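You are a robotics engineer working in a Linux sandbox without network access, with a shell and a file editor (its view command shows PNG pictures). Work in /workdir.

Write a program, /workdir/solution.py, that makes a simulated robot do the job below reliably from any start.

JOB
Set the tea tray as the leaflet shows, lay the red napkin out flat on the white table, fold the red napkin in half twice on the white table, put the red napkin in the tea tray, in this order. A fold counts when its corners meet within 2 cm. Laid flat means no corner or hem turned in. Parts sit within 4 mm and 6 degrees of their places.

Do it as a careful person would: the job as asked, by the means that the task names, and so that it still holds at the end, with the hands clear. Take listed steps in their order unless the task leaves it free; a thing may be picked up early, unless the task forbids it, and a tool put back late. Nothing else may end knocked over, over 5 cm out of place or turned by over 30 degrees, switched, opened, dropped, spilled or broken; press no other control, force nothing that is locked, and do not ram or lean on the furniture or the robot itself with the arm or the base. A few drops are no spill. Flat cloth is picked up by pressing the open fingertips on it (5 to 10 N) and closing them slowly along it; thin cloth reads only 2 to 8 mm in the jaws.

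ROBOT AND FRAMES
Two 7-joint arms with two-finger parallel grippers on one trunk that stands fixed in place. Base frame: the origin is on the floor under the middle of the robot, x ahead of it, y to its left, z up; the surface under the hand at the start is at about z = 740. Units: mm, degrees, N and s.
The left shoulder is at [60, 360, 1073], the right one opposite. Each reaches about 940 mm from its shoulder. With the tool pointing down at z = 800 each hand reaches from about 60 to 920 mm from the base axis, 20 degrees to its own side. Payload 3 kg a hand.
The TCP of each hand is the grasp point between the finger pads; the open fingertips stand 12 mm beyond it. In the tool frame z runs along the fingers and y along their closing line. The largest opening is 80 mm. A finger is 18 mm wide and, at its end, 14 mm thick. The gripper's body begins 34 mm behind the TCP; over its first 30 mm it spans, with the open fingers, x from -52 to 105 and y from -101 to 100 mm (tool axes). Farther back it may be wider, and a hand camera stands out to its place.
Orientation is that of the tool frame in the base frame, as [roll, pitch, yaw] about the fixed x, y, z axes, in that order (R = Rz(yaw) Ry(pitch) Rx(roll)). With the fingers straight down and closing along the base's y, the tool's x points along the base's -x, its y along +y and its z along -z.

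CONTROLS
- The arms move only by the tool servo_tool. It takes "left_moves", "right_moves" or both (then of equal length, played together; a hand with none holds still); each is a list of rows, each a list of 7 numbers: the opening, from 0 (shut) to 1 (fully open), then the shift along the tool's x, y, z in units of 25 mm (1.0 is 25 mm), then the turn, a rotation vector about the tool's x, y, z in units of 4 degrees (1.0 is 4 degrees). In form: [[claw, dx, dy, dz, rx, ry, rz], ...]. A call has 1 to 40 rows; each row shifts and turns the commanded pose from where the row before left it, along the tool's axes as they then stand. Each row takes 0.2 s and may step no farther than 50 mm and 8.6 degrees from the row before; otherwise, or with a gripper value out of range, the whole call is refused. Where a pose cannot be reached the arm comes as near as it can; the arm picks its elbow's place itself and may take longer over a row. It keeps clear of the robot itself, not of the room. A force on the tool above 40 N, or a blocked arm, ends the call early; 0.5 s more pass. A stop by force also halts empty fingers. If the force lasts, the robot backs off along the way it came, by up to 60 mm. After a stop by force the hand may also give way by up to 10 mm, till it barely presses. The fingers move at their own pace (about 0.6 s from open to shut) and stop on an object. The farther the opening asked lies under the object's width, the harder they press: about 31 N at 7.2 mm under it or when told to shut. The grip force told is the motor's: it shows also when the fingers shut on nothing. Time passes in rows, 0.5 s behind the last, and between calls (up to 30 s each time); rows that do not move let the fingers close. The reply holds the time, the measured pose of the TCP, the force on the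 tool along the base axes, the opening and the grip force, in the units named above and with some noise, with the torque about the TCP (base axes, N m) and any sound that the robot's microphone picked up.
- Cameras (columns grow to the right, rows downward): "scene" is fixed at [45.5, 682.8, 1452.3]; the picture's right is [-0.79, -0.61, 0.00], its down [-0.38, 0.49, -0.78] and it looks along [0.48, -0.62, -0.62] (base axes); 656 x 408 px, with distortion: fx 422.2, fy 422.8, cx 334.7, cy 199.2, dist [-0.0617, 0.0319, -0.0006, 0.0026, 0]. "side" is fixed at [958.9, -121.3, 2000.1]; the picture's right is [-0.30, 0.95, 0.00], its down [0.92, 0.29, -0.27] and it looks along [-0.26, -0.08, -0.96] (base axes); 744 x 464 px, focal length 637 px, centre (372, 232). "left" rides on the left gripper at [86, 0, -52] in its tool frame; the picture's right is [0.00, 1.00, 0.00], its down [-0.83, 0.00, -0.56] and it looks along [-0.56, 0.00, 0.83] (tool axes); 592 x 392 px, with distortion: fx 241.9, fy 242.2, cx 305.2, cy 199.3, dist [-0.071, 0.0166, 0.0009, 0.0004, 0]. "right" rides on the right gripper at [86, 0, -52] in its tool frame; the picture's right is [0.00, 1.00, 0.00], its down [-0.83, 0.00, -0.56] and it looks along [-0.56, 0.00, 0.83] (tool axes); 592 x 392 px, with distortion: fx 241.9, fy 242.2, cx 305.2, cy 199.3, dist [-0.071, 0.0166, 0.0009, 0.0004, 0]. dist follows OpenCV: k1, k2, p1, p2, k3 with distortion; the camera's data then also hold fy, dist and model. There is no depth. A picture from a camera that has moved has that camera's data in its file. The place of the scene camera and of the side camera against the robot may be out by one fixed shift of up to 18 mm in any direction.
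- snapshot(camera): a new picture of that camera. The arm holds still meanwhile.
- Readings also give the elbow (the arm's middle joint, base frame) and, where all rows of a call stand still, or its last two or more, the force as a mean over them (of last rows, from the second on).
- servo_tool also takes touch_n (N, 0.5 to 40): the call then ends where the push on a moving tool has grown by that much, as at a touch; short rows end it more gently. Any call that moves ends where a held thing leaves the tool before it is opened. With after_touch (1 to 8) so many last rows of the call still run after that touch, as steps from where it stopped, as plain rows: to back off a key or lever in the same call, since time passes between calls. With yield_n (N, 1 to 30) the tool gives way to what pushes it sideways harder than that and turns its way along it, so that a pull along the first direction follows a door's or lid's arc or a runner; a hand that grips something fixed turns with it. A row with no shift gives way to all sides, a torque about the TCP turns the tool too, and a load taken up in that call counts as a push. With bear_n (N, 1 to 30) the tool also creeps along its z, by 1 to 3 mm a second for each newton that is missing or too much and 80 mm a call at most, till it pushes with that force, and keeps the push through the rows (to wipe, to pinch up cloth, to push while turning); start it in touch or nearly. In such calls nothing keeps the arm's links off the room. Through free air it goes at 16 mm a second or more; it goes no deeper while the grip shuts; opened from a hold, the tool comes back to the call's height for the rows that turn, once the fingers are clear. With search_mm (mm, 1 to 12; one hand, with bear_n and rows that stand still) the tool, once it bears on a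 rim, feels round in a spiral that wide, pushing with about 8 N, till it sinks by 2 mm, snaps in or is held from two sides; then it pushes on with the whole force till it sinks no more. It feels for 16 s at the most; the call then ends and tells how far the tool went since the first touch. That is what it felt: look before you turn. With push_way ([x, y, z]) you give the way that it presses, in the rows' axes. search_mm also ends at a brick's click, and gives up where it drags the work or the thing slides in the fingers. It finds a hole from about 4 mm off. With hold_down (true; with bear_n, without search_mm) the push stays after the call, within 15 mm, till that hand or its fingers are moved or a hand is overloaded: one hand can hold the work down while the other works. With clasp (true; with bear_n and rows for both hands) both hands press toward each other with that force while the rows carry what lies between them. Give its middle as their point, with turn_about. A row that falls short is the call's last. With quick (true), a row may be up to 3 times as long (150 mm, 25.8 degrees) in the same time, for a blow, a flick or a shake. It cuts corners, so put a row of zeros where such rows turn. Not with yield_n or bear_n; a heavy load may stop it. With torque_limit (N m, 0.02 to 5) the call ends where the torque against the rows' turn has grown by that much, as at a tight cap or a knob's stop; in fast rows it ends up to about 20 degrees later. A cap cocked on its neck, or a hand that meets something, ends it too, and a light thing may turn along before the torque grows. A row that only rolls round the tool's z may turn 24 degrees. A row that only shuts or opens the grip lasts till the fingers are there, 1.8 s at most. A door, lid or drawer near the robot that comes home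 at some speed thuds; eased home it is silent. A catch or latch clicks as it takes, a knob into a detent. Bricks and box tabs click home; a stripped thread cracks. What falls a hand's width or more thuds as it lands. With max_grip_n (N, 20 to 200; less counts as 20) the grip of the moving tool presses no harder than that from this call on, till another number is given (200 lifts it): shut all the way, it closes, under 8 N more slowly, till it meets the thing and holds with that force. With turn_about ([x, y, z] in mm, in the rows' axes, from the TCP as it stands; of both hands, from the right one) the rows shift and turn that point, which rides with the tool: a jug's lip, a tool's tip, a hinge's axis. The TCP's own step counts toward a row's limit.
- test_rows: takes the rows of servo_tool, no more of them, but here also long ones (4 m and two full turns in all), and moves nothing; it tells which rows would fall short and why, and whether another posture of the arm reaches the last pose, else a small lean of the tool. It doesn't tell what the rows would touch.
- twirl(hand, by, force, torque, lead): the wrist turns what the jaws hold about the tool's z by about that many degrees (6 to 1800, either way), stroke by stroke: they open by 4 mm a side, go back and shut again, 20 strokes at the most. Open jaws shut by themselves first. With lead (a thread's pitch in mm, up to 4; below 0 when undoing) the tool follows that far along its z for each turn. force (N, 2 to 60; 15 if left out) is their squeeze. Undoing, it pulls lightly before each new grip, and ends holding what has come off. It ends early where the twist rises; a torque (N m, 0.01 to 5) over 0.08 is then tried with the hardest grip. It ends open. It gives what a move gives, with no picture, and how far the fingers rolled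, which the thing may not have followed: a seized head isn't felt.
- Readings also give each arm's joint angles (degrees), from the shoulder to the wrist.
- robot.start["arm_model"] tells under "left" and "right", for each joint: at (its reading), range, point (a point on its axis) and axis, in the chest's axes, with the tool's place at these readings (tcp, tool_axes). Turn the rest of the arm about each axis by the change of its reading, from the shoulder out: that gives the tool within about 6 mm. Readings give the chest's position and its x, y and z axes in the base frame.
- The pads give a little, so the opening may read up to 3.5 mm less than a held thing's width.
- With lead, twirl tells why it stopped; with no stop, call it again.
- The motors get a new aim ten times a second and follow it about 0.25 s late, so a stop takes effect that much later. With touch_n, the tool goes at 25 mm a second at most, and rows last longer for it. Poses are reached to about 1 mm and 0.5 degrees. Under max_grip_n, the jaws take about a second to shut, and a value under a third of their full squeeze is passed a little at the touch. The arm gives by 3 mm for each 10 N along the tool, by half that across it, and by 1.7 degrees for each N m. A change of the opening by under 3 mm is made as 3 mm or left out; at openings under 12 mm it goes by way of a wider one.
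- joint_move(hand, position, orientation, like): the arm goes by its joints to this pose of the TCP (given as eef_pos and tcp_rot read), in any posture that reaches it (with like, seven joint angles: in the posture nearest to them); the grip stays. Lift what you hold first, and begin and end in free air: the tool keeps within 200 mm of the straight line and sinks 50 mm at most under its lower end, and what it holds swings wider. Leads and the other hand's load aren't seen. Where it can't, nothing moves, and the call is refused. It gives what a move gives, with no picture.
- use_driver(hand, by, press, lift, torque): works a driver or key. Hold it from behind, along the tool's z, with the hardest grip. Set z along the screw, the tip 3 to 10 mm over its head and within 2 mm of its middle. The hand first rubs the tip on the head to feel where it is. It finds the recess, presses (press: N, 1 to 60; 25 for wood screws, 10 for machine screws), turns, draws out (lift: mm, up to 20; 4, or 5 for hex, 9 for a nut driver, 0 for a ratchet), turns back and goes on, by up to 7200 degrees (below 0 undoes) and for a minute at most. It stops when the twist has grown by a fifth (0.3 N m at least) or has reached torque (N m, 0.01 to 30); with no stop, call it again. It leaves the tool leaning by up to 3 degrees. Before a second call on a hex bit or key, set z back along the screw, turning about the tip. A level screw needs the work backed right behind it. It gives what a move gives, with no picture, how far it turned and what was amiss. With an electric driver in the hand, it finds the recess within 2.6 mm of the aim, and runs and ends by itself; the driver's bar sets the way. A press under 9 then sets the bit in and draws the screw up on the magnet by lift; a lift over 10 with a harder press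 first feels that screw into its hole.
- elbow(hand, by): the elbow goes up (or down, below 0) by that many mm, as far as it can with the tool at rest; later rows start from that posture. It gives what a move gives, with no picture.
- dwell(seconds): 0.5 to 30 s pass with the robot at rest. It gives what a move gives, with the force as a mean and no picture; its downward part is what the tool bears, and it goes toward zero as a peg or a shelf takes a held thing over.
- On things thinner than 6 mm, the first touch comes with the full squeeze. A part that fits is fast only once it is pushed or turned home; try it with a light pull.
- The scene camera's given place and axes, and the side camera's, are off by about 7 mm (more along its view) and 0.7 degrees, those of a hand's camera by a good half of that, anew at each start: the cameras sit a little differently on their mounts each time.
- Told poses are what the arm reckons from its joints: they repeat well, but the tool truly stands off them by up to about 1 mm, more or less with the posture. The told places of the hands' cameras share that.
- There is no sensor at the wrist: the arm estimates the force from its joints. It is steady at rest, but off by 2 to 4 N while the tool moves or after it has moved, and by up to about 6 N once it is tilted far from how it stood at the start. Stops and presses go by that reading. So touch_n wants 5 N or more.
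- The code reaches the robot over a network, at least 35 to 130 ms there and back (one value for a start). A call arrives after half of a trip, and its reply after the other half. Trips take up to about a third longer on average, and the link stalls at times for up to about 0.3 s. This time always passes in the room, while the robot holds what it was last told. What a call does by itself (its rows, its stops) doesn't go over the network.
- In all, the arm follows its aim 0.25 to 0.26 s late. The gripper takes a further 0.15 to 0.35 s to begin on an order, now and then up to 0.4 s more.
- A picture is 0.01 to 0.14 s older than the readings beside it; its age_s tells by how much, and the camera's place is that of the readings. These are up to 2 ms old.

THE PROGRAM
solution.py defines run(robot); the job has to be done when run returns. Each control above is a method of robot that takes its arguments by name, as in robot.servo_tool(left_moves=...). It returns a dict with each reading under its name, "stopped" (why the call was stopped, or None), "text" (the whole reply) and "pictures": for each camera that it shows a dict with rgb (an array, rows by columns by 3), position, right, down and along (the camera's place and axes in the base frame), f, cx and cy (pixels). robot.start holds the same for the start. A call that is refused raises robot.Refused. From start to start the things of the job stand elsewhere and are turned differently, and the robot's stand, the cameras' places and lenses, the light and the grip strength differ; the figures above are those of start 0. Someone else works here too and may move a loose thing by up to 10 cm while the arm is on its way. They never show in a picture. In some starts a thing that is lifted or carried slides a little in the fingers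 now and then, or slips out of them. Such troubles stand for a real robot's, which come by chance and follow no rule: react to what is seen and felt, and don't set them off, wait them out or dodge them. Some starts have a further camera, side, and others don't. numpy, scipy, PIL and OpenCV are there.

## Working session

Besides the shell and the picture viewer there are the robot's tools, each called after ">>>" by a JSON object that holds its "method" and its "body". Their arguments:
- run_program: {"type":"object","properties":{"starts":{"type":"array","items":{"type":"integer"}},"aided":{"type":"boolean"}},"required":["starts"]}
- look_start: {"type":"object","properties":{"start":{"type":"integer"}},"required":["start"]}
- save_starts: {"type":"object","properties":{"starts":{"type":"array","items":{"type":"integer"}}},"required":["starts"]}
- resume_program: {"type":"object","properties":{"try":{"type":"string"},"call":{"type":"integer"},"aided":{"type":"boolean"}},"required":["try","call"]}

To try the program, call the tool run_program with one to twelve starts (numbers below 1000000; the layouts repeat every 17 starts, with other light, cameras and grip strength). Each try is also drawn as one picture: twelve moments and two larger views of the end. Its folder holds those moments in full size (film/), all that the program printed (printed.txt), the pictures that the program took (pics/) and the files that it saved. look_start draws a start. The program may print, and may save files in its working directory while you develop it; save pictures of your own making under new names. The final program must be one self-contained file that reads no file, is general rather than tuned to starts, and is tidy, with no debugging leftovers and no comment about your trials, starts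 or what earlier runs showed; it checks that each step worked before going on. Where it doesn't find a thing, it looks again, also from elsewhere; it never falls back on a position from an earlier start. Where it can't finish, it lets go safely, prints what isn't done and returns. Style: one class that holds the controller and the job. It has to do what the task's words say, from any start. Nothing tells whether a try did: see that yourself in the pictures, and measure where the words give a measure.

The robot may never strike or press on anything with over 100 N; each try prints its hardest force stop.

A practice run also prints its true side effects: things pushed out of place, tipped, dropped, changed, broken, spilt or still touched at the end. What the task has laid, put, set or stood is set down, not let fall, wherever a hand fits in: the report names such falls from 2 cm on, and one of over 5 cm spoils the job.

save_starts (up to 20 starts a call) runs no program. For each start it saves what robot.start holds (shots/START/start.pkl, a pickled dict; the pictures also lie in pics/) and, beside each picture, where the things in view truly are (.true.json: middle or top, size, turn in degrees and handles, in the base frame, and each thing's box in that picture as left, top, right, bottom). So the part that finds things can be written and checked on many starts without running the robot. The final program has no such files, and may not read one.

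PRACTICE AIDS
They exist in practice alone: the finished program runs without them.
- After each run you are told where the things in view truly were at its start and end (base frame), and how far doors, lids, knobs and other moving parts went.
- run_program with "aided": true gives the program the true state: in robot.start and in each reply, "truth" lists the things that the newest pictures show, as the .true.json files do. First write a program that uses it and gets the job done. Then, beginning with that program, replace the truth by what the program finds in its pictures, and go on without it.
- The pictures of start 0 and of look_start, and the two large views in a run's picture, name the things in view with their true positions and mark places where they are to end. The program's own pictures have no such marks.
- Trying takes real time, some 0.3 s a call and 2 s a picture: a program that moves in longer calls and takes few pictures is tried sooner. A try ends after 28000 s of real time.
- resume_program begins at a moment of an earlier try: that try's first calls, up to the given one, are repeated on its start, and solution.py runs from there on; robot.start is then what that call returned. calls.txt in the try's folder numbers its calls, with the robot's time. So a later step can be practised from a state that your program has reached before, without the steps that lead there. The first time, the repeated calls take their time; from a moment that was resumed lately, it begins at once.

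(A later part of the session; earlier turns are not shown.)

```bash
cd /workdir; ls; wc -l src/*.py; cat mk.sh; cat dev/ed.py; cat dev/pk.py
```

```text
dev
mk.sh
pics
runs
shots
solution.py
src
src_v1
src_v2
start0
v
   74 src/a_head.py
  179 src/b_core.py
  146 src/c_tray.py
   94 src/d_parts.py
  195 src/d_set.py
  104 src/e_flat.py
  179 src/f_fold.py
  112 src/g_job.py
 1083 total
#!/bin/bash
cd /workdir; rm -f dev/cnt/*; cat src/[a-g]_*.py dev/hook.py dev/nap_dev.py dev/$1.py > solution.py
def sub(path, old, new):
    path='/workdir/'+path; s=open(path).read(); assert s.count(old)==1,(path,old,s.count(old)); open(path,'w').write(s.replace(old,new))
def between(path, a, b, new):
    path='/workdir/'+path; s=open(path).read(); i=s.index(a); j=s.index(b,i) if b else len(s); open(path,'w').write(s[:i]+new+s[j:])
import sys,pickle,glob,cv2,numpy as np
sys.path.insert(0,'/workdir/dev')
from mont import mont
def load(a):
    r,s=a.split('_'); f=open(glob.glob(f'/workdir/runs/{int(r):03d}_*start{s}/log.pks')[0],'rb'); L=[]
    while 1:
        try: L.append(pickle.load(f))
        except EOFError: return L
if __name__=='__main__':
    # pk.py run_start[,..] cols scale  sel(cam or tag substring or index list) [crop x0,x1,y0,y1]
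    ims=[];lab=[]
    for a in sys.argv[1].split(','):
        L=load(a); sel=sys.argv[4]
        if sel[0].isdigit() or sel[0]=='-': ids=[i%len(L) for p in sel.split(',') for i in (range(*map(int,p.split(':'))) if ':' in p else [int(p)])]
        else: ids=[i for i,x in enumerate(L) if sel in x[0]+' '+x[1]]
        for i in ids:
            c,t,r,l=L[i]; im=r['pictures'][c]['rgb'][:,:,::-1].copy()
            if len(sys.argv)>5: x0,x1,y0,y1=map(int,sys.argv[5].split(',')); im=im[y0:y1,x0:x1].copy()
            im=np.clip(im*(220/np.percentile(im,99)),0,255).astype(np.uint8)
            ims.append(im); lab.append(f'{a.split("_")[1]}:{i} {t[-22:]}')
    mont(ims,int(sys.argv[2]),'/workdir/v/a.png',float(sys.argv[3]),lab); print(len(ims))
```

```bash
cd /workdir; cat src/a_head.py src/b_core.py
```

```text
"""Sets the tea tray, lays the napkin flat, folds it twice and puts it in the tray."""
import cv2
import numpy as np
from scipy.ndimage import gaussian_filter1d, map_coordinates
from scipy.optimize import least_squares
from scipy.spatial.transform import Rotation

HANDS = ("left", "right")
SHOULDER = {"left": np.array([60.0, 360.0]), "right": np.array([60.0, -360.0])}
SHOULDER_HEIGHT = 1073.0
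ELBOW_UP = [0.0, 0.0, 0.0, 120.0, 0.0, 60.0, 0.0]
TABLE = 740.0
TOUCH = TABLE + 12.5            # height of the TCP when the fingertips touch the table
TABLE_BOX = (200, 1000, -800, 600)
FINGER_ROW = 255                # the fingers show below this row of a hand camera's picture
TRAY_HALF = np.array([133.8, 183.6])
TRAY_RIM = TABLE + 20
TRAY_FLOOR = TABLE + 7
NAPKIN = 310.0
RING_ROW = -129.0               # place of the three rings along the tray
CARRY = TABLE + 38              # height of a carried part's foot
# The way of the fingertip that raises an overhanging hem: ahead of the table's edge, above the table.
SCOOP = [(-10, -23), (-8, -18), (-7, -8), (-5, -2), (-2, 4), (2, 9), (6, 16)]
BODY_BOX = [(-52, -101, -200), (105, 100, -34)]     # the gripper's body in the tool frame

# profile: (radius, height) from the foot up. tint: the mix of red, green and blue that marks the part.
# grip: height of the TCP over the foot. width: what the jaws hold. tilt: of the hand that holds it.
# ring: its place across the tray. seat: height of its foot there. entry: height to bring it in at.
PARTS = {
    "tea glass": dict(profile=[(25, 0), (28.7, 88)], tint=(-1, 1, 0),
                      grip=68, width=56.5, tilt=0, ring=86.5, seat=7, entry=38),
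    "tea infuser": dict(profile=[(20, 0), (23, 60), (28, 60.1), (28, 72)], tint=(-0.5, 0, 0),
                        grip=72, width=56.3, tilt=0, ring=86.5, seat=35, entry=112),
    "sugar pot": dict(profile=[(26, 0), (28.5, 8), (28.5, 55)], tint=(-1, 0, 1),
                      grip=44, width=57, tilt=-8, ring=0, seat=7, entry=38),
    "sugar pot lid": dict(profile=[(23.5, 0), (23.5, 6), (29, 6.1), (29, 9), (7, 15), (8.3, 31.5)],
                          tint=(-1, 0, 1), grip=26, width=16.2, tilt=0, ring=0, seat=56, entry=78),
    "milk jug": dict(profile=[(25, 0), (28.5, 22), (21.5, 53), (25.3, 69)], tint=(0, 1, -1),
                     grip=54, width=46.7, tilt=0, ring=-86.5, seat=7, entry=38),
}


def turn(axis, degrees):
    """Rotation matrix about a base axis (by name) or about a vector."""
    vector = np.eye(3)["xyz".index(axis)] if isinstance(axis, str) else unit(axis)
    return Rotation.from_rotvec(vector * np.radians(degrees)).as_matrix()


def tool(yaw=0.0, tilt=0.0):
    """Fingers down; at yaw 0 they close along y. A positive tilt raises the camera."""
    return turn("z", yaw) @ np.diag([-1.0, 1.0, -1.0]) @ turn("y", tilt)


def at(xy, z):
    return np.array([xy[0], xy[1], z], float)


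def unit(vector):
    return np.asarray(vector, float) / (np.linalg.norm(vector, axis=-1, keepdims=True) + 1e-12)


def heading(vector):
    return np.degrees(np.arctan2(vector[1], vector[0]))


def axes(degrees):
    """The x and y axes, as rows, of a frame turned in the table's plane."""
    return turn("z", degrees)[:2, :2].T


def wrap(degrees, period, middle=0.0):
    return (degrees - middle + period / 2) % period - period / 2 + middle


class TeaJob:
    """The controller (motion and cameras) and the job that is built on it."""

    def __init__(self, robot):
        self.robot = robot
        self.state = robot.start
        self.claw = {hand: 1.0 for hand in HANDS}
        self.mount = {hand: np.zeros(6) for hand in HANDS}
        self.white = {}
        self.tray = None
        self.near_edge = self.left_edge = self.wall = None
        self.feet = {}
        self.off_ring = {}
        self.done = []
        self.held = None
        self.napkin = None

    # ---------------------------------------------------------------- motion

    def position(self, hand):
        return np.array(self.state[hand + "_eef_pos"], float)

    def orientation(self, hand):
        return Rotation.from_euler("xyz", self.state[hand + "_tcp_rot"], degrees=True).as_matrix()

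    def opening(self, hand):
        return self.state[hand + "_opening"]

    def legs(self, hand, way):
        """Pairs of (position, orientation, claw) along a way; None keeps a value."""
        before = (self.position(hand), self.orientation(hand), self.claw[hand])
        for point in way:
            after = tuple(old if new is None else new for old, new in zip(before, point))
            yield before, after
            before = after

    def rows(self, hand, way, counts):
        rows = []
        for ((p0, r0, c0), (p1, r1, c1)), count in zip(self.legs(hand, way), counts):
            spin = Rotation.from_matrix(r0.T @ r1).as_rotvec() / count
            for i in range(count):
                frame = r0 @ Rotation.from_rotvec(spin * i).as_matrix()
                rows.append([float(np.clip(c0 + (c1 - c0) * (i + 1) / count, 0, 1)),
                             *(frame.T @ (p1 - p0) / count / 25).tolist(),
                             *(np.degrees(spin) / 4).tolist()])
        return rows

    def move(self, ways, step=40.0, least=1, rest=2, **options):
        """Lead the hands along their ways together; True if no call was stopped."""
        counts = np.max([[max(np.linalg.norm(b[0] - a[0]) / step,
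                              np.degrees(Rotation.from_matrix(a[1].T @ b[1]).magnitude()) / 8)
                          for a, b in self.legs(hand, way)] for hand, way in ways.items()], axis=0)
        counts = np.maximum(np.ceil(counts), least).astype(int)
        rows = {hand: self.rows(hand, way, counts) for hand, way in ways.items()}
        for own in rows.values():
            own += [[own[-1][0]] + [0.0] * 6] * rest
        for first in range(0, counts.sum() + rest, 40):
            part = {hand: own[first:first + 40] for hand, own in rows.items()}
            self.state = self.robot.servo_tool(
                **{hand + "_moves": own for hand, own in part.items()}, **options)
            self.claw.update({hand: own[-1][0] for hand, own in part.items()})
            if self.state["stopped"]:
                return False
        return True

    def go(self, hand, *way, **options):
        return self.move({hand: way}, **options)

    def in_reach(self, hand, way):
        """Whether a hand could follow a way from where it is."""
        reply = self.robot.test_rows(**{hand + "_moves": self.rows(hand, way, [2] * len(way))})
        return "every row is in reach" in reply["text"]

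    def reached(self, hand, position, orientation):
        off = Rotation.from_matrix(self.orientation(hand).T @ orientation).magnitude()
        return np.linalg.norm(self.position(hand) - position) < 6 and np.degrees(off) < 4

    def strain(self, hand, position, orientation):
        """By how much a pose puts the wrist too near its shoulder or too far from it."""
        wrist = (position - at(SHOULDER[hand], SHOULDER_HEIGHT)) @ orientation - [0, 0, 207]
        span = np.hypot(np.linalg.norm(wrist[:2]) - 88, wrist[2])
        return max(0.0, 215 - span, span - 695)

    def swing(self, hand, position, orientation):
        """Go by the joints to a high pose, with the elbow up."""
        try:
            self.state = self.robot.joint_move(
                hand=hand, position=position.tolist(), like=ELBOW_UP,
                orientation=Rotation.from_matrix(orientation).as_euler("xyz", degrees=True).tolist())
        except self.robot.Refused:
            pass

    def fly(self, hand, position, orientation, claw=None, clear=TABLE + 90, step=45.0):
        """Go up to a clear height, across and down; True if the hand got there."""
        for attempt in range(2):
            here = self.position(hand)
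            top = max(clear, min(here[2], position[2]))
            way = [(at(here, top), None, None)] if here[2] < top - 5 else []
            way.append((at(position, max(top, position[2])), orientation, claw))
            if position[2] < top:
                way.append((position, None, None))
            if not self.go(hand, *way, step=step) or self.reached(hand, position, orientation):
                break
            if attempt == 0:
                self.go(hand, (at(self.position(hand), TABLE + 230), None, None))
                self.swing(hand, at(position, max(position[2], TABLE + 230)), orientation)
        return self.reached(hand, position, orientation)

    def park(self, hand):
        """Lift a hand and take it aside, with its elbow up."""
        place = np.array([400.0, SHOULDER[hand][1] * (1.8 if hand == "left" else 1.25), TABLE + 330])
        if self.reached(hand, place, tool()):
            return
        self.go(hand, (at(self.position(hand), max(self.position(hand)[2], TABLE + 230)), None, None),
                (None, None, 1.0), rest=0)
        self.swing(hand, place, tool())
        if not self.reached(hand, place, tool()):
            self.fly(hand, place, tool())

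    # --------------------------------------------------------------- cameras

    def look(self, hand):
        return self.view(hand, self.robot.snapshot(camera=hand)["pictures"][hand])

    def view(self, hand, picture):
        """A picture of a hand's camera, scaled so that the table is white, with its geometry."""
        u, _, vt = np.linalg.svd(np.array([picture[k] for k in ("right", "down", "along")], float))
        view = {"hand": hand, "place": np.array(picture["position"], float), "axes": u @ vt,
                "focal": np.array([picture["f"], picture.get("fy", picture["f"])]),
                "centre": np.array([picture["cx"], picture["cy"]]),
                "dist": np.array(picture.get("dist", [0.0] * 5), float),
                "opening": self.opening(hand), "rgb": np.asarray(picture["rgb"], np.float32)}
        if hand not in self.white:
            pixels = self.plan(view, view["rgb"], TABLE_BOX, TABLE, 8.0)
            pixels = pixels[np.isfinite(pixels[..., 0])]
            level = pixels.min(axis=1)
            self.white[hand] = np.median(pixels[level >= np.percentile(level, 85)], axis=0)
        view["rgb"] = view["rgb"] / self.white[hand]
        logs = np.log(cv2.GaussianBlur(view["rgb"], (0, 0), 0.8) + 0.02)
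        view["warm"] = logs[..., 0] - logs[..., 1]
        view["yellow"] = logs[..., 1] - logs[..., 2]
        return view

    def camera(self, view, mount=None):
        """Place and axes of a view's camera with the correction of its mount."""
        mount = self.mount[view["hand"]] if mount is None else mount
        return (view["place"] + mount[:3] @ view["axes"],
                Rotation.from_rotvec(np.radians(mount[3:])).as_matrix() @ view["axes"])

    def project(self, view, points, mount=None):
        place, frame = self.camera(view, mount)
        local = (points - place) @ frame.T
        depth = np.maximum(local[..., 2], 1e-3)
        x, y = local[..., 0] / depth, local[..., 1] / depth
        k1, k2, p1, p2 = view["dist"][:4]
        r2 = np.minimum(x * x + y * y, 4.0)
        gain = 1 + k1 * r2 + k2 * r2 * r2
        bent = np.stack([x * gain + 2 * p1 * x * y + p2 * (r2 + 2 * x * x),
                         y * gain + 2 * p2 * x * y + p1 * (r2 + 2 * y * y)], axis=-1)
        return bent * view["focal"] + view["centre"]

    def in_sight(self, view, uv):
        """Which pixels lie in the picture and are not hidden by the hand's own fingers."""
        aside = np.abs(uv[..., 0] - view["centre"][0])
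        fingers = (uv[..., 1] > FINGER_ROW) & (aside > view["opening"] - 10)
        return np.all((uv > 4) & (uv < np.array(view["rgb"].shape[1::-1]) - 5), axis=-1) & ~fingers

    def sample(self, view, image, points):
        """An image's values at a grid of points in space; NaN where they are out of sight."""
        uv = self.project(view, points).astype(np.float32)
        values = cv2.remap(np.asarray(image, np.float32), uv, None, cv2.INTER_LINEAR)
        values[~self.in_sight(view, uv)] = np.nan
        return values

    def plan(self, view, image, box, z, grain):
        """An image laid out on the plane at height z: rows along x, columns along y."""
        x, y = np.meshgrid(np.arange(box[0], box[1], grain), np.arange(box[2], box[3], grain),
                           indexing="ij")
        return self.sample(view, image, np.stack([x, y, np.full_like(x, z)], axis=-1))
```

```bash
cd /workdir; cat src/c_tray.py src/d_parts.py
```

```text
    def edges(self, view, tint, points, outward, reach):
        """Near each point of an outline, where a tint falls off most sharply toward the outside.

        Gives the pixels, the directions across and the sharpness, which is 0 out of sight.
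        """
        uv = self.project(view, points)
        along = unit(self.project(view, points + np.cross([0, 0, 1], outward)) - uv)
        across = along[:, ::-1] * [-1, 1]
        steps = np.arange(-reach - 3, reach + 3.01, 0.25)
        spots = (uv[:, None] + steps[:, None] * across[:, None]).astype(np.float32)
        image = view["rgb"] @ np.float32(tint)
        values = sum(cv2.remap(image, spots + np.float32(k * along[:, None]), None, cv2.INTER_LINEAR)
                     for k in (-1, 0, 1)) / 3
        fall = -4 * gaussian_filter1d(values, 3, axis=1, order=1)
        rows, best = np.arange(len(uv)), 12 + fall[:, 12:-12].argmax(axis=1)
        before, peak, after = (fall[rows, best + k] for k in (-1, 0, 1))
        offset = steps[best] + np.clip((before - after) / (before - 2 * peak + after - 1e-9) / 8, -0.2, 0.2)
        found = self.in_sight(view, uv) & (peak >= before) & (peak >= after)
        return uv + offset[:, None] * across, across, peak * found

    # ------------------------------------------------ the tray and the table

    def on_tray(self, offset):
        return self.tray[:2] + np.asarray(offset, float) @ axes(self.tray[2])

    def spot_tray(self, view):
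        """Rough place and turn of the tray: a wooden oblong with a rim of something else, or None."""
        wood = (view["warm"] > 0.12) & (view["yellow"] > 0.8 * view["warm"] - 0.03) & (view["yellow"] < 0.9)
        seen = np.nan_to_num(self.plan(view, wood * 2.0 - 1, TABLE_BOX, TRAY_RIM, 4.0))
        cells = np.stack(np.meshgrid(*[np.arange(-260, 261, 4.0)] * 2, indexing="ij"), axis=-1)
        best, place = 0.9, None
        for yaw in range(-30, 31, 3):
            out = (np.abs(cells @ axes(yaw).T) - TRAY_HALF).max(axis=-1)
            inner, border = (out < 0) & (out > -40), (out > 0) & (out < 24)
            score = cv2.filter2D(seen, -1, np.float32(inner / inner.sum() - border / border.sum()),
                                 borderType=cv2.BORDER_CONSTANT)
            if score.max() > best:
                cell = np.array(np.unravel_index(score.argmax(), score.shape))
                best, place = score.max(), np.append(cell * 4.0 + TABLE_BOX[::2], yaw)
        return place

    def tray_rim(self, tray):
        """Points on the outside of the tray's rim, and the outward direction at each."""
        points, outward = [], []
        for k, sign in ((0, 1), (0, -1), (1, 1), (1, -1)):
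            for shift in np.arange(18 - TRAY_HALF[1 - k], TRAY_HALF[1 - k] - 17, 8.0):
                points.append(np.roll([sign * TRAY_HALF[k], shift], k))
                outward.append(np.roll([sign, 0.0], k))
        points, outward = np.array(points) @ axes(tray[2]) + tray[:2], np.array(outward) @ axes(tray[2])
        return np.insert(points, 2, TRAY_RIM, axis=1), np.insert(outward, 2, 0, axis=1)

    def fit_tray(self, views, move_tray=True, move_camera=False):
        """Fit the tray's place, the camera's mount, or both, to the rim; True if the rim fits."""
        hand = views[0]["hand"]
        start = np.concatenate([self.tray, self.mount[hand]])
        play = np.concatenate([np.full(3, 100 if move_tray else 1e-3),
                               np.repeat([3, 0.4], 3) if move_camera else np.full(6, 1e-3)])
        fit = start
        for reach in (14, 6, 3, 2):
            points, outward = self.tray_rim(fit[:3])
            found = []
            for view in views:
                pixels, across, sharpness = self.edges(view, (1, 0, -1), points, outward, reach)
                inside = np.sum((view["place"] - points) * outward, axis=1) < 0
                found.append((view, pixels, across, (sharpness > 0.025) & inside))

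            def misses(values):
                rim = self.tray_rim(values[:3])[0]
                return np.concatenate([
                    np.sum((self.project(view, rim, values[3:]) - pixels) * across, axis=1)[good]
                    for view, pixels, across, good in found] + [0.3 * (values - start) / play])

            fit = least_squares(misses, fit, loss="cauchy", f_scale=reach / 6).x
            self.mount[hand] = fit[3:]
        if np.sum(np.abs(misses(fit)[:-9]) < 0.7) < 40 * len(views):
            self.mount[hand] = start[3:]
            return False
        self.tray = fit[:3]
        return True

    def table_edge(self, view, inside, way):
        """Coordinate of the table's edge that lies from the point inside along an axis, or None."""
        way = np.array(way, float)
        aside = np.linspace(-150, 150, 31)[:, None] * np.abs(way[::-1])
        steps = np.arange(0, 400, 0.5)
        points = np.insert(inside + aside[:, None] + steps[:, None] * way, 2, TABLE, axis=2)
        light = self.sample(view, view["rgb"].min(axis=2), points)
        drop = np.median(np.nan_to_num(-gaussian_filter1d(light, 3, axis=1, order=1)), axis=0)
        return (inside + way * steps[drop.argmax()]) @ np.abs(way) if drop.max() > 0.008 else None
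    def look_from(self, hand, offset, height, yaw, tilt):
        """A picture from a place over the tray."""
        self.fly(hand, at(self.on_tray(offset), TABLE + height), tool(yaw, tilt), 1.0, clear=TABLE + 150)
        return self.look(hand)

    def follow_tray(self, view):
        """Take the tray's place from a view if it has moved; False if the tray does not show."""
        before = self.tray
        if before is None or not self.fit_tray([view]):
            self.tray = self.spot_tray(view)
            if self.tray is None or not self.fit_tray([view]):
                self.tray = before
                return False
        if before is not None and np.all(np.abs(self.tray - before) < [1.5, 1.5, 0.5]):
            self.tray = before
        return True

    def find_tray(self):
        """Look over the table from high up until the tray shows."""
        for x, y, yaw in ((560, -200, 0), (620, -320, 0), (480, -100, 0), (600, 0, -20), (500, -400, 20)):
            self.fly("right", np.array([x, y, TABLE + 360]), tool(yaw, 22), 1.0, clear=TABLE + 200)
            if self.follow_tray(self.look("right")):
                return
        raise RuntimeError("the tray cannot be found")

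    def calibrate(self, hand, poses):
        """Set a hand's camera true on the tray's rim; gives the views that were taken for it."""
        for attempt in range(3):
            views = [self.look_from(hand, *pose) for pose in poses]
            if self.fit_tray(views, move_tray=hand == "right", move_camera=True):
                return views
            self.park(hand)
            self.find_tray()
            self.park("right")
        raise RuntimeError("the tray's rim does not show clearly")

    def find_edge(self, hand, view, offset, way):
        """The table's edge, from a place beside the tray outward; looks closer if it does not show."""
        for step in range(4):
            edge = self.table_edge(view, self.on_tray(offset), way)
            if edge is not None:
                return edge
            view = self.look_from(hand, np.array(offset) + np.array(way) * 60 * step, 280, 0, 20)
        raise RuntimeError("the table's edge cannot be found")

    def survey(self):
        """Find the tray, the table's edges and the parts."""
        self.park("left")
        self.find_tray()
        views = self.calibrate("right", [((-20, -100), 170, -60, 15), ((-10, -70), 180, 0, 25),
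                                         ((-10, -60), 180, 90, 20), ((-130, -140), 240, 0, 20),
                                         ((-130, 120), 240, 0, 20)])
        self.wall = self.find_edge("right", views[3], (0, -230), (0, -1))
        self.near_edge = self.find_edge("right", views[4], (-160, 120), (-1, 0))
        self.note_parts(views[3:])


    # ------------------------------------------------------ seeing the parts

    def silhouette(self, view, name, foot):
        """Points on the outline of an upright part, from its foot, and the outward direction at each."""
        radii, heights = np.array(PARTS[name]["profile"], float).T
        levels = np.union1d(heights, np.arange(0, heights[-1], 4.0))
        radii = np.interp(levels, heights, radii)
        angles = np.radians(np.arange(0, 360, 4.0))
        outward = np.tile(np.stack([np.cos(angles), np.sin(angles), 0 * angles], axis=1), (len(levels), 1))
        points = outward * np.repeat(radii, len(angles))[:, None]
        points[:, 2] = np.repeat(levels, len(angles))
        rays = self.camera(view)[0] - foot - points
        passing = points[:, None, :2] + (rays[:, :2] / rays[:, 2:])[:, None] * (levels - points[:, 2:])[..., None]
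        free = (np.linalg.norm(passing, axis=2) - radii).min(axis=1) > -0.1
        points, outward = points[free], outward[free]
        apart = np.unique(np.round(self.project(view, points + foot) / 2), axis=0, return_index=True)[1]
        return points[apart], outward[apart]

    def likeness(self, view, name):
        """How well each pixel matches a part's colour: 1 fully, 0 not, -1 like a rival part."""
        warm, yellow = view["warm"], view["yellow"]
        blue = np.clip((-warm - yellow - 0.1) / 0.2, 0, 1)
        ochre = np.clip((yellow - 1.8 * warm) / 0.1, 0, 1) * (warm > 0.06) * (yellow > 0.2)
        if name == "tea glass":
            return np.clip((yellow - warm - 0.05) / 0.12, 0, 1) * (warm < 0.08) * (yellow > 0)
        if name == "tea infuser":
            grey = (np.abs(warm) < 0.15) & (np.abs(yellow - 0.1) < 0.25)
            light = view["rgb"].mean(axis=2)
            return np.clip((0.6 - light) / 0.35, 0, 1) * grey - np.maximum(blue, ochre) * (light > 0.2)
        return ochre if name == "milk jug" else blue

    def ground(self, point):
        """Height of the surface at a place, or None off the table's open part."""
        local = axes(self.tray[2]) @ (point[:2] - self.tray[:2])
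        if point[0] < self.near_edge or local[0] > TRAY_HALF[0] + 10 or point[1] < self.wall:
            return None
        return TRAY_FLOOR if np.all(np.abs(local) < TRAY_HALF) else TABLE

    def spot_part(self, view, name, around, reach):
        """Scores and feet of the places within reach at which the part's colour fills its outline best."""
        colour, (top_radius, height) = np.float32(self.likeness(view, name)), PARTS[name]["profile"][-1]
        for other, foot in self.feet.items():
            if other != name and (foot - view["place"]) @ view["axes"][2] > 80:
                outline = self.project(view, foot + self.silhouette(view, other, foot)[0])
                cv2.fillConvexPoly(colour, cv2.convexHull(np.int32(outline.round())), 0.0)
        shifts = np.stack(np.meshgrid(*[np.arange(-18, 19, 3.0)] * 2, [0.0]), axis=-1).reshape(-1, 1, 3)
        span = np.arange(-39 * (reach // 39), reach + 1, 39.0)
        spots = []
        for place in np.stack(np.meshgrid(around[0] + span, around[1] + span), axis=-1).reshape(-1, 2):
            if self.ground(place) is None:
                continue
            cell = at(place, self.ground(place))
            if np.sum(self.sample(view, colour, cell + 2 * shifts + [0, 0, height / 2]) > 0.5) < 3:
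                continue
            points, outward = self.silhouette(view, name, cell)
            wall, beside, mouth = (
                self.sample(view, colour, cell + shifts + offsets)
                for offsets in (points - 1.7 * outward, points + 3.5 * outward,
                                outward * top_radius * 0.6 + [0, 0, height]))
            wall, mouth = np.nan_to_num(wall).mean(axis=1), np.nan_to_num(mouth, nan=0.3).mean(axis=1)
            score = wall - 0.6 * mouth if name in ("sugar pot", "milk jug") else (wall + mouth) / 2
            score = score - np.nan_to_num(beside, nan=0.2).clip(0, 1).mean(axis=1)
            spots.append((score.max(), cell + shifts[score.argmax(), 0]))
        return sorted(spots, key=lambda spot: -spot[0])[:3]

    def fit_part(self, view, name, foot):
        """Fit an upright part's outline to the picture; gives its foot and the share that fits."""
        fit = np.append(foot[:2], 0.0)
        for reach in (6, 3, 2):
            points, outward = self.silhouette(view, name, at(fit, foot[2]))
            pixels, across, sharpness = self.edges(
                view, PARTS[name]["tint"], at(fit, foot[2]) + points, outward, reach)
            weight = np.clip(sharpness / 0.03, 0, 1)

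            def misses(values):
                uv = self.project(view, at(values, foot[2]) + points + values[2] * outward)
                return np.append(np.sum((uv - pixels) * across, axis=1) * weight, 1.5 * values[2])

            fit = least_squares(misses, fit, loss="cauchy", f_scale=reach / 4).x
        fitting = (np.abs(misses(fit)[:-1]) < weight) & (weight > 0.3)
        shown = self.in_sight(view, pixels).sum()
        return at(fit, foot[2]), fitting.sum() / max(shown, 0.7 * len(points))

    def find_part(self, views, name, around, reach):
        """The foot of a part that stands upright within reach of a place, or None."""
        best, found = 0.17, None
        for view in views:
            for score, foot in self.spot_part(view, name, around, reach):
                if score > best:
                    foot, share = self.fit_part(view, name, foot)
                    if share > 0.35 and score * share > best:
                        best, found = score * share, foot
        return found
```

```bash
cd /workdir; cat src/d_set.py src/e_flat.py
```

```text
    def note_parts(self, views, near_only=False):
        """Note where the loose parts stand in these views; gives the names of those that show."""
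        shown = []
        for name in ("milk jug", "sugar pot", "sugar pot lid", "tea glass", "tea infuser"):
            if name not in self.done and (name in self.feet or not near_only):
                around, reach = (self.feet[name], 160) if near_only else (self.tray, 520)
                foot = self.find_part(views, name, around, reach)
                if foot is not None:
                    self.feet[name] = foot
                    shown.append(name)
        return shown

    def search_part(self, name):
        """Look over the table from several places until a part shows."""
        self.feet.pop(name, None)
        for offset in ((-130, -140), (-130, 120), (-190, -260), (-190, 0), (-130, 260), (0, -130), (0, 100)):
            view = self.look_from("right", offset, 240, 0, 20)
            self.follow_tray(view)
            if name in self.note_parts([view]):
                return
        raise RuntimeError(f"the {name} cannot be found standing")

    # ------------------------------------------------------ setting the tray

    def seat(self, name):
        """Where a part's foot belongs: in its ring, or on the part that already stands there."""
        ring = PARTS[name]["ring"]
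        return at(self.on_tray([ring, RING_ROW]) + self.off_ring.get(ring, 0.0), TABLE + PARTS[name]["seat"])

    def clearance(self, name, position, orientation):
        """Least distance from the open right hand to the wall, the tray's rim and the other parts."""
        angles = np.radians(np.arange(0, 360, 20))
        circle = np.stack([np.cos(angles), np.sin(angles), 0 * angles], axis=1)
        points = [[position[0] + x, self.wall, position[2] + 60] for x in range(-150, 151, 15)]
        points += list(self.tray_rim(self.tray)[0] - [0, 0, 3])
        for other, foot in self.feet.items():
            if other != name:
                points += [p for radius, z in PARTS[other]["profile"] for p in foot + circle * radius + [0, 0, z]]
        local = ((np.array(points) - position) @ orientation)[:, None]
        half = min(PARTS[name]["width"] + 30, 80) / 2 + 20
        boxes = np.array([BODY_BOX, [(-11, -half, -34), (11, half, 12)]], float)
        outside = np.maximum(boxes[:, 0] - local, local - boxes[:, 1])
        return (np.linalg.norm(outside.clip(0), axis=2) + outside.max(axis=2).clip(max=0)).min()

    def grip_angles(self, name, failed):
        """The yaw and tilt at which the hand reaches a part and has room, away from yaws that failed."""
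        usual, position = PARTS[name]["tilt"], self.feet[name] + [0, 0, PARTS[name]["grip"]]

        def worth(angles):
            pose = tool(*angles)
            strain = max(self.strain("right", position + [0, 0, up], pose) for up in (0, 60))
            return (min(self.clearance(name, position, pose), 14) - strain / 2
                    - 12 * sum(abs(wrap(angles[0] - yaw, 180)) < 25 for yaw in failed)
                    - abs(angles[0]) / 20 - (angles[1] != usual) * (6 + angles[1] / 5))

        return max(((yaw, tilt) for yaw in range(-120, 121, 15) for tilt in (usual, 14, 25)), key=worth)

    def hover(self, name, failed):
        """Bring the open hand over a part, looking and following until it stands right below."""
        part = PARTS[name]
        for attempt in range(7):
            if name not in self.feet:
                self.search_part(name)
            foot, angles = self.feet[name], self.grip_angles(name, failed)
            self.fly("right", foot + [0, 0, max(part["profile"][-1][1] + 45, 105)], tool(*angles),
                     min(1.0, (part["width"] + 30) / 80), clear=TABLE + 150)
            if name not in self.note_parts([self.look("right")], near_only=True):
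                del self.feet[name]
            elif np.linalg.norm(self.feet[name] - foot) < 12:
                return angles
        raise RuntimeError(f"the {name} does not show clearly")

    def holds(self, name):
        return abs(self.opening("right") - PARTS[name]["width"] + 1) < 6

    def release(self, name):
        """Open the right hand and lift it clear of the parts."""
        self.held = None
        self.go("right", (None, None, min(1.0, (PARTS[name]["width"] + 24) / 80)), (None, None, None),
                (at(self.position("right"), TABLE + 160), None, None), least=[2, 2, 4], step=30)

    def take(self, name, pose):
        """Grip the part that stands below the hand; True if the jaws hold it."""
        grip = self.feet[name] + [0, 0, PARTS[name]["grip"] + 9 * max(pose[2, 0], 0)]
        above = self.feet[name] + [0, 0, PARTS[name]["profile"][-1][1] + 20]
        if (self.go("right", (at(grip, self.position("right")[2]), None, None), (above, pose, None), rest=0)
                and self.go("right", (grip, pose, None), step=5, touch_n=8)
                and self.reached("right", grip, pose)):
            self.go("right", (None, None, 0.0), rest=1)
            self.held = name
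        return self.held is not None and self.holds(name)

    def way_round(self, name, start, goal):
        """A place to pass on the way so that a part carried low keeps off the others, or None."""
        others = np.array([foot[:2] for other, foot in self.feet.items() if other != name]).reshape(-1, 2)
        room = np.minimum(80, np.linalg.norm(others - np.array([start, goal])[:, None], axis=2).min(axis=0) - 1)
        share = np.linspace(0, 1, 40)[:, None]
        places = [(start + goal) / 2] + [self.on_tray((x, y)) for x in range(-200, 61, 20)
                                         for y in range(-320, 301, 20)]
        for via in sorted(places, key=lambda p: np.linalg.norm(p - start) + np.linalg.norm(p - goal)):
            path = np.concatenate([start + share * (via - start), via + share * (goal - via)])
            if np.all(np.linalg.norm(path[:, None] - others, axis=2) > room):
                return via
        return None

    def carry(self, name, goal, pose):
        """Carry the held part low over the table to a place; True if it is still in the hand."""
        start, height = self.position("right")[:2], CARRY + PARTS[name]["grip"]
        via = self.way_round(name, start, goal)
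        if via is None:
            via, height = (start + goal) / 2, height + 80
        self.go("right", (at(start, height), None, None), step=12, rest=0)
        if self.holds(name):
            self.go("right", (at(via, height), pose, None), (at(goal, height), None, None), step=18)
        return self.holds(name)

    def lower(self, name, foot):
        """Lower the held part until it rests; gives how far it stays above the foot's height."""
        rest = foot + [0, 0, PARTS[name]["grip"]]
        self.go("right", (rest - [0, 0, 4], None, None), step=4, touch_n=6)
        self.feet[name] = foot
        return self.position("right")[2] - rest[2]

    def ease_in(self, name):
        """Lower the held part at its place, feeling round if it stops high; gives how high it stays."""
        for shift in ((0, 0), (2.5, 0), (-2.5, 0), (0, 2.5), (0, -2.5), (0, 0)):
            foot, here = self.seat(name) + at(shift, 0), self.position("right")
            level = foot[2] + PARTS[name]["grip"] + 11
            if here[2] < level:
                self.go("right", (at(here, level), None, None), (at(foot, level), None, None), step=5)
            high = self.lower(name, foot)
            if not 4.5 < high < 12:
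                break
        return high

    def put_in(self, name):
        """Bring the held part in from the side and lower it; gives how high it stays, or None."""
        part = PARTS[name]
        pose, entry = tool(self.tray[2], part["tilt"]), TABLE + part["entry"] + part["grip"]
        beside = self.on_tray([part["ring"] - 20, RING_ROW + 95])
        if not self.carry(name, beside, pose):
            return None
        self.follow_tray(self.look("right"))
        way = [(at(beside, entry), None, None), (at(self.seat(name), entry), pose, None)]
        if self.go("right", *way, step=15) and self.holds(name):
            high = self.ease_in(name)
            if -3 < high < 12:
                return high
        self.go("right", (at(self.position("right"), entry), None, None), way[0], step=15)
        return None

    def set_aside(self, name, tilt):
        """Stand the held part on a free place of the tray, where it can be gripped anew."""
        def room(place):
            return min([np.linalg.norm(foot - place) for other, foot in self.feet.items() if other != name] + [150])

        place = max((at(self.on_tray((x, y)), TRAY_FLOOR) for y in (20, 70, 120) for x in (-30, 30, -80)), key=room)
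        if self.carry(name, place[:2], tool(0, tilt)):
            self.lower(name, place)

    def settle(self, name, high):
        """Whether a part that was put in is seen to sit; one that is askew is set down anew."""
        for attempt in range(4):
            view = self.look("right")
            self.follow_tray(view)
            foot, share = self.fit_part(view, name, self.seat(name))
            if share < 0.3:
                break
            if high <= 4.5 and np.linalg.norm(foot - self.seat(name)) < 3.5:
                self.off_ring.setdefault(PARTS[name]["ring"], (foot - self.seat(name))[:2])
                return True
            if attempt < 3:
                self.feet[name] = foot
                if self.take(name, tool(self.tray[2], PARTS[name]["tilt"])):
                    high = self.ease_in(name)
                self.release(name)
        return False

    def set_part(self, name):
        """Take a part to its place, again and again until it is seen to sit there."""
        failed = []
        for attempt in range(7):
            yaw, tilt = self.hover(name, failed)
            taken = self.take(name, tool(yaw, tilt))
            failed = [] if taken else failed + [yaw]
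            high = self.put_in(name) if taken and tilt == PARTS[name]["tilt"] else None
            if high is None and self.held and self.holds(name):
                self.set_aside(name, tilt)
            self.release(name)
            if high is not None and self.settle(name, high):
                self.done.append(name)
                return
        raise RuntimeError(f"the {name} does not sit in its place")

    # ----------------------------------------------------- seeing the napkin

    def red_outline(self, view, around, z=TABLE + 1, reach=420.0):
        """Outline of the largest red patch on the plane at z, and whether all of it shows."""
        box = (around[0] - reach, around[0] + reach, around[1] - reach, around[1] + reach)
        score = self.plan(view, view["warm"] - 0.8 * view["yellow"], box, z, 1.5)
        red = cv2.morphologyEx((score > 0.27).astype(np.uint8), cv2.MORPH_OPEN, np.ones((3, 3)))
        patches = cv2.findContours(red, cv2.RETR_EXTERNAL, cv2.CHAIN_APPROX_NONE)[0]
        patch = max(patches, key=cv2.contourArea, default=None)
        if patch is None or cv2.contourArea(patch) < 800:
            return None, False
        cells = patch[:, 0, ::-1]
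        unseen = cv2.dilate(np.isnan(score).astype(np.uint8), np.ones((5, 5)), borderValue=1)
        return cells * 1.5 + [box[0], box[2]], not unseen[cells[:, 0], cells[:, 1]].any()

    def shape(self, outline):
        """The rectangle that hugs an outline best, and how far the outline falls back from it."""
        def gaps(yaw):
            local = outline @ axes(yaw).T
            return np.minimum(local - local.min(axis=0), local.max(axis=0) - local).min(axis=1)

        yaw = max(np.arange(-45, 45, 0.5), key=lambda a: np.exp(-gaps(a) / 5).sum())
        local = outline @ axes(yaw).T
        low, high = local.min(axis=0), local.max(axis=0)
        box = np.array([low, [low[0], high[1]], high, [high[0], low[1]]]) @ axes(yaw)
        outward = np.array([[-1, -1], [-1, 1], [1, 1], [1, -1]])
        return {"outline": outline, "yaw": yaw, "centre": box.mean(axis=0), "size": high - low,
                "gaps": gaps(yaw), "area": cv2.contourArea(outline.astype(np.float32)),
                "corners": outline[np.argmax(local @ outward.T, axis=0)]}

    def see_napkin(self, hand, around, yaw=0.0):
        """Look at the napkin from above, from other places too until all of it shows."""
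        for attempt in range(5):
            self.fly(hand, at(around - 25 * axes(yaw)[0], TABLE + 335 + 25 * attempt), tool(yaw, 10), 1.0)
            outline, whole = self.red_outline(self.look(hand), around)
            if whole:
                return self.shape(outline)
            if outline is None:
                around = around + [(-120, 0), (120, -200), (0, 400), (0, -200), (0, 0)][attempt]
            else:
                around = (outline.min(axis=0) + outline.max(axis=0)) / 2
        raise RuntimeError("the napkin cannot be found")

    # ------------------------------------------------------- laying it flat

    def work_spot(self):
        """Middle of the free part of the table beside the tray."""
        return np.array([self.near_edge + NAPKIN / 2 + 52,
                         (self.tray[1] + TRAY_HALF[1] + self.left_edge) / 2])

    def slide(self, hand, start, goal, spin):
        """Rest the open fingertips on the napkin and slide it over the table."""
        self.fly(hand, at(start, TOUCH + 25), tool(-spin / 2), 0.8)
        self.go(hand, (at(start, TOUCH + 4), None, None), rest=0)
        count = int(max(3, np.linalg.norm(goal - start) / 12, abs(spin) / 4))
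        self.go(hand, (None, None, None), (at(goal, self.position(hand)[2]), tool(spin / 2), None),
                least=[5, count], rest=1, bear_n=5)
        self.go(hand, (at(self.position(hand), TOUCH + 50), None, None), rest=0)

    def turned_in(self, napkin, round_number):
        """The place on the outline where the cloth is turned in most and the way out, or None."""
        outline, gaps = napkin["outline"], gaussian_filter1d(napkin["gaps"], 6, mode="wrap")
        lack = NAPKIN - napkin["size"]
        if gaps.max() > max(20, lack.max() / 2):
            i = int(gaps.argmax())
            along = unit(outline[(i + 20) % len(outline)] - outline[i - 20])
            out = np.array([along[1], -along[0]])
            return outline[i], out * np.sign(out @ (outline[i] - napkin["centre"]))
        if lack.max() < 20:
            return None
        k = int(lack.argmax())
        out = axes(napkin["yaw"])[k] * (1 if round_number // 3 % 2 else -1)
        aside = np.array([out[1], -out[0]]) * (round_number % 3 - 1) * 100
        aim = napkin["centre"] + out * napkin["size"][k] / 2 + aside
        return outline[np.linalg.norm(outline - aim, axis=1).argmin()], out

    def brush(self, spot, out):
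        """Roll a fold outward with the fingertips just above the table."""
        far = np.linalg.norm(spot - SHOULDER["left"]) > 740
        yaw = wrap(heading(out), 180, -20)
        pose = tool(yaw, -12 * np.sign(axes(yaw)[0] @ (spot - SHOULDER["left"])) if far else 0)
        height = TOUCH + (5.5 if far else 4.0)
        start, end = spot - out * 45, spot + out * 20
        self.fly("left", at(start, height + 25), pose, 0.4)
        self.go("left", (at(start, height), None, None), (at(end, height), None, None),
                (at(end + out * 8, height + 40), None, None), step=12, rest=0)

    def lay_flat(self, napkin):
        """Brush out whatever is turned in until the napkin is a full square on the work spot."""
        home = self.work_spot()
        for round_number in range(40):
            fold = self.turned_in(napkin, round_number)
            goal = home - (fold[1] * 20 if fold else 0)
            off = np.linalg.norm(napkin["centre"] - goal)
            if off > (45 if fold else 15) or abs(napkin["yaw"]) > (12 if fold else 4):
                self.slide("left", napkin["centre"], goal, -napkin["yaw"])
            elif fold:
                self.brush(*fold)
            else:
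                self.pat("left", napkin, napkin["corners"], TABLE + 1)
                return napkin
            napkin = self.see_napkin("left", home)
        raise RuntimeError("the napkin does not lie flat")
```

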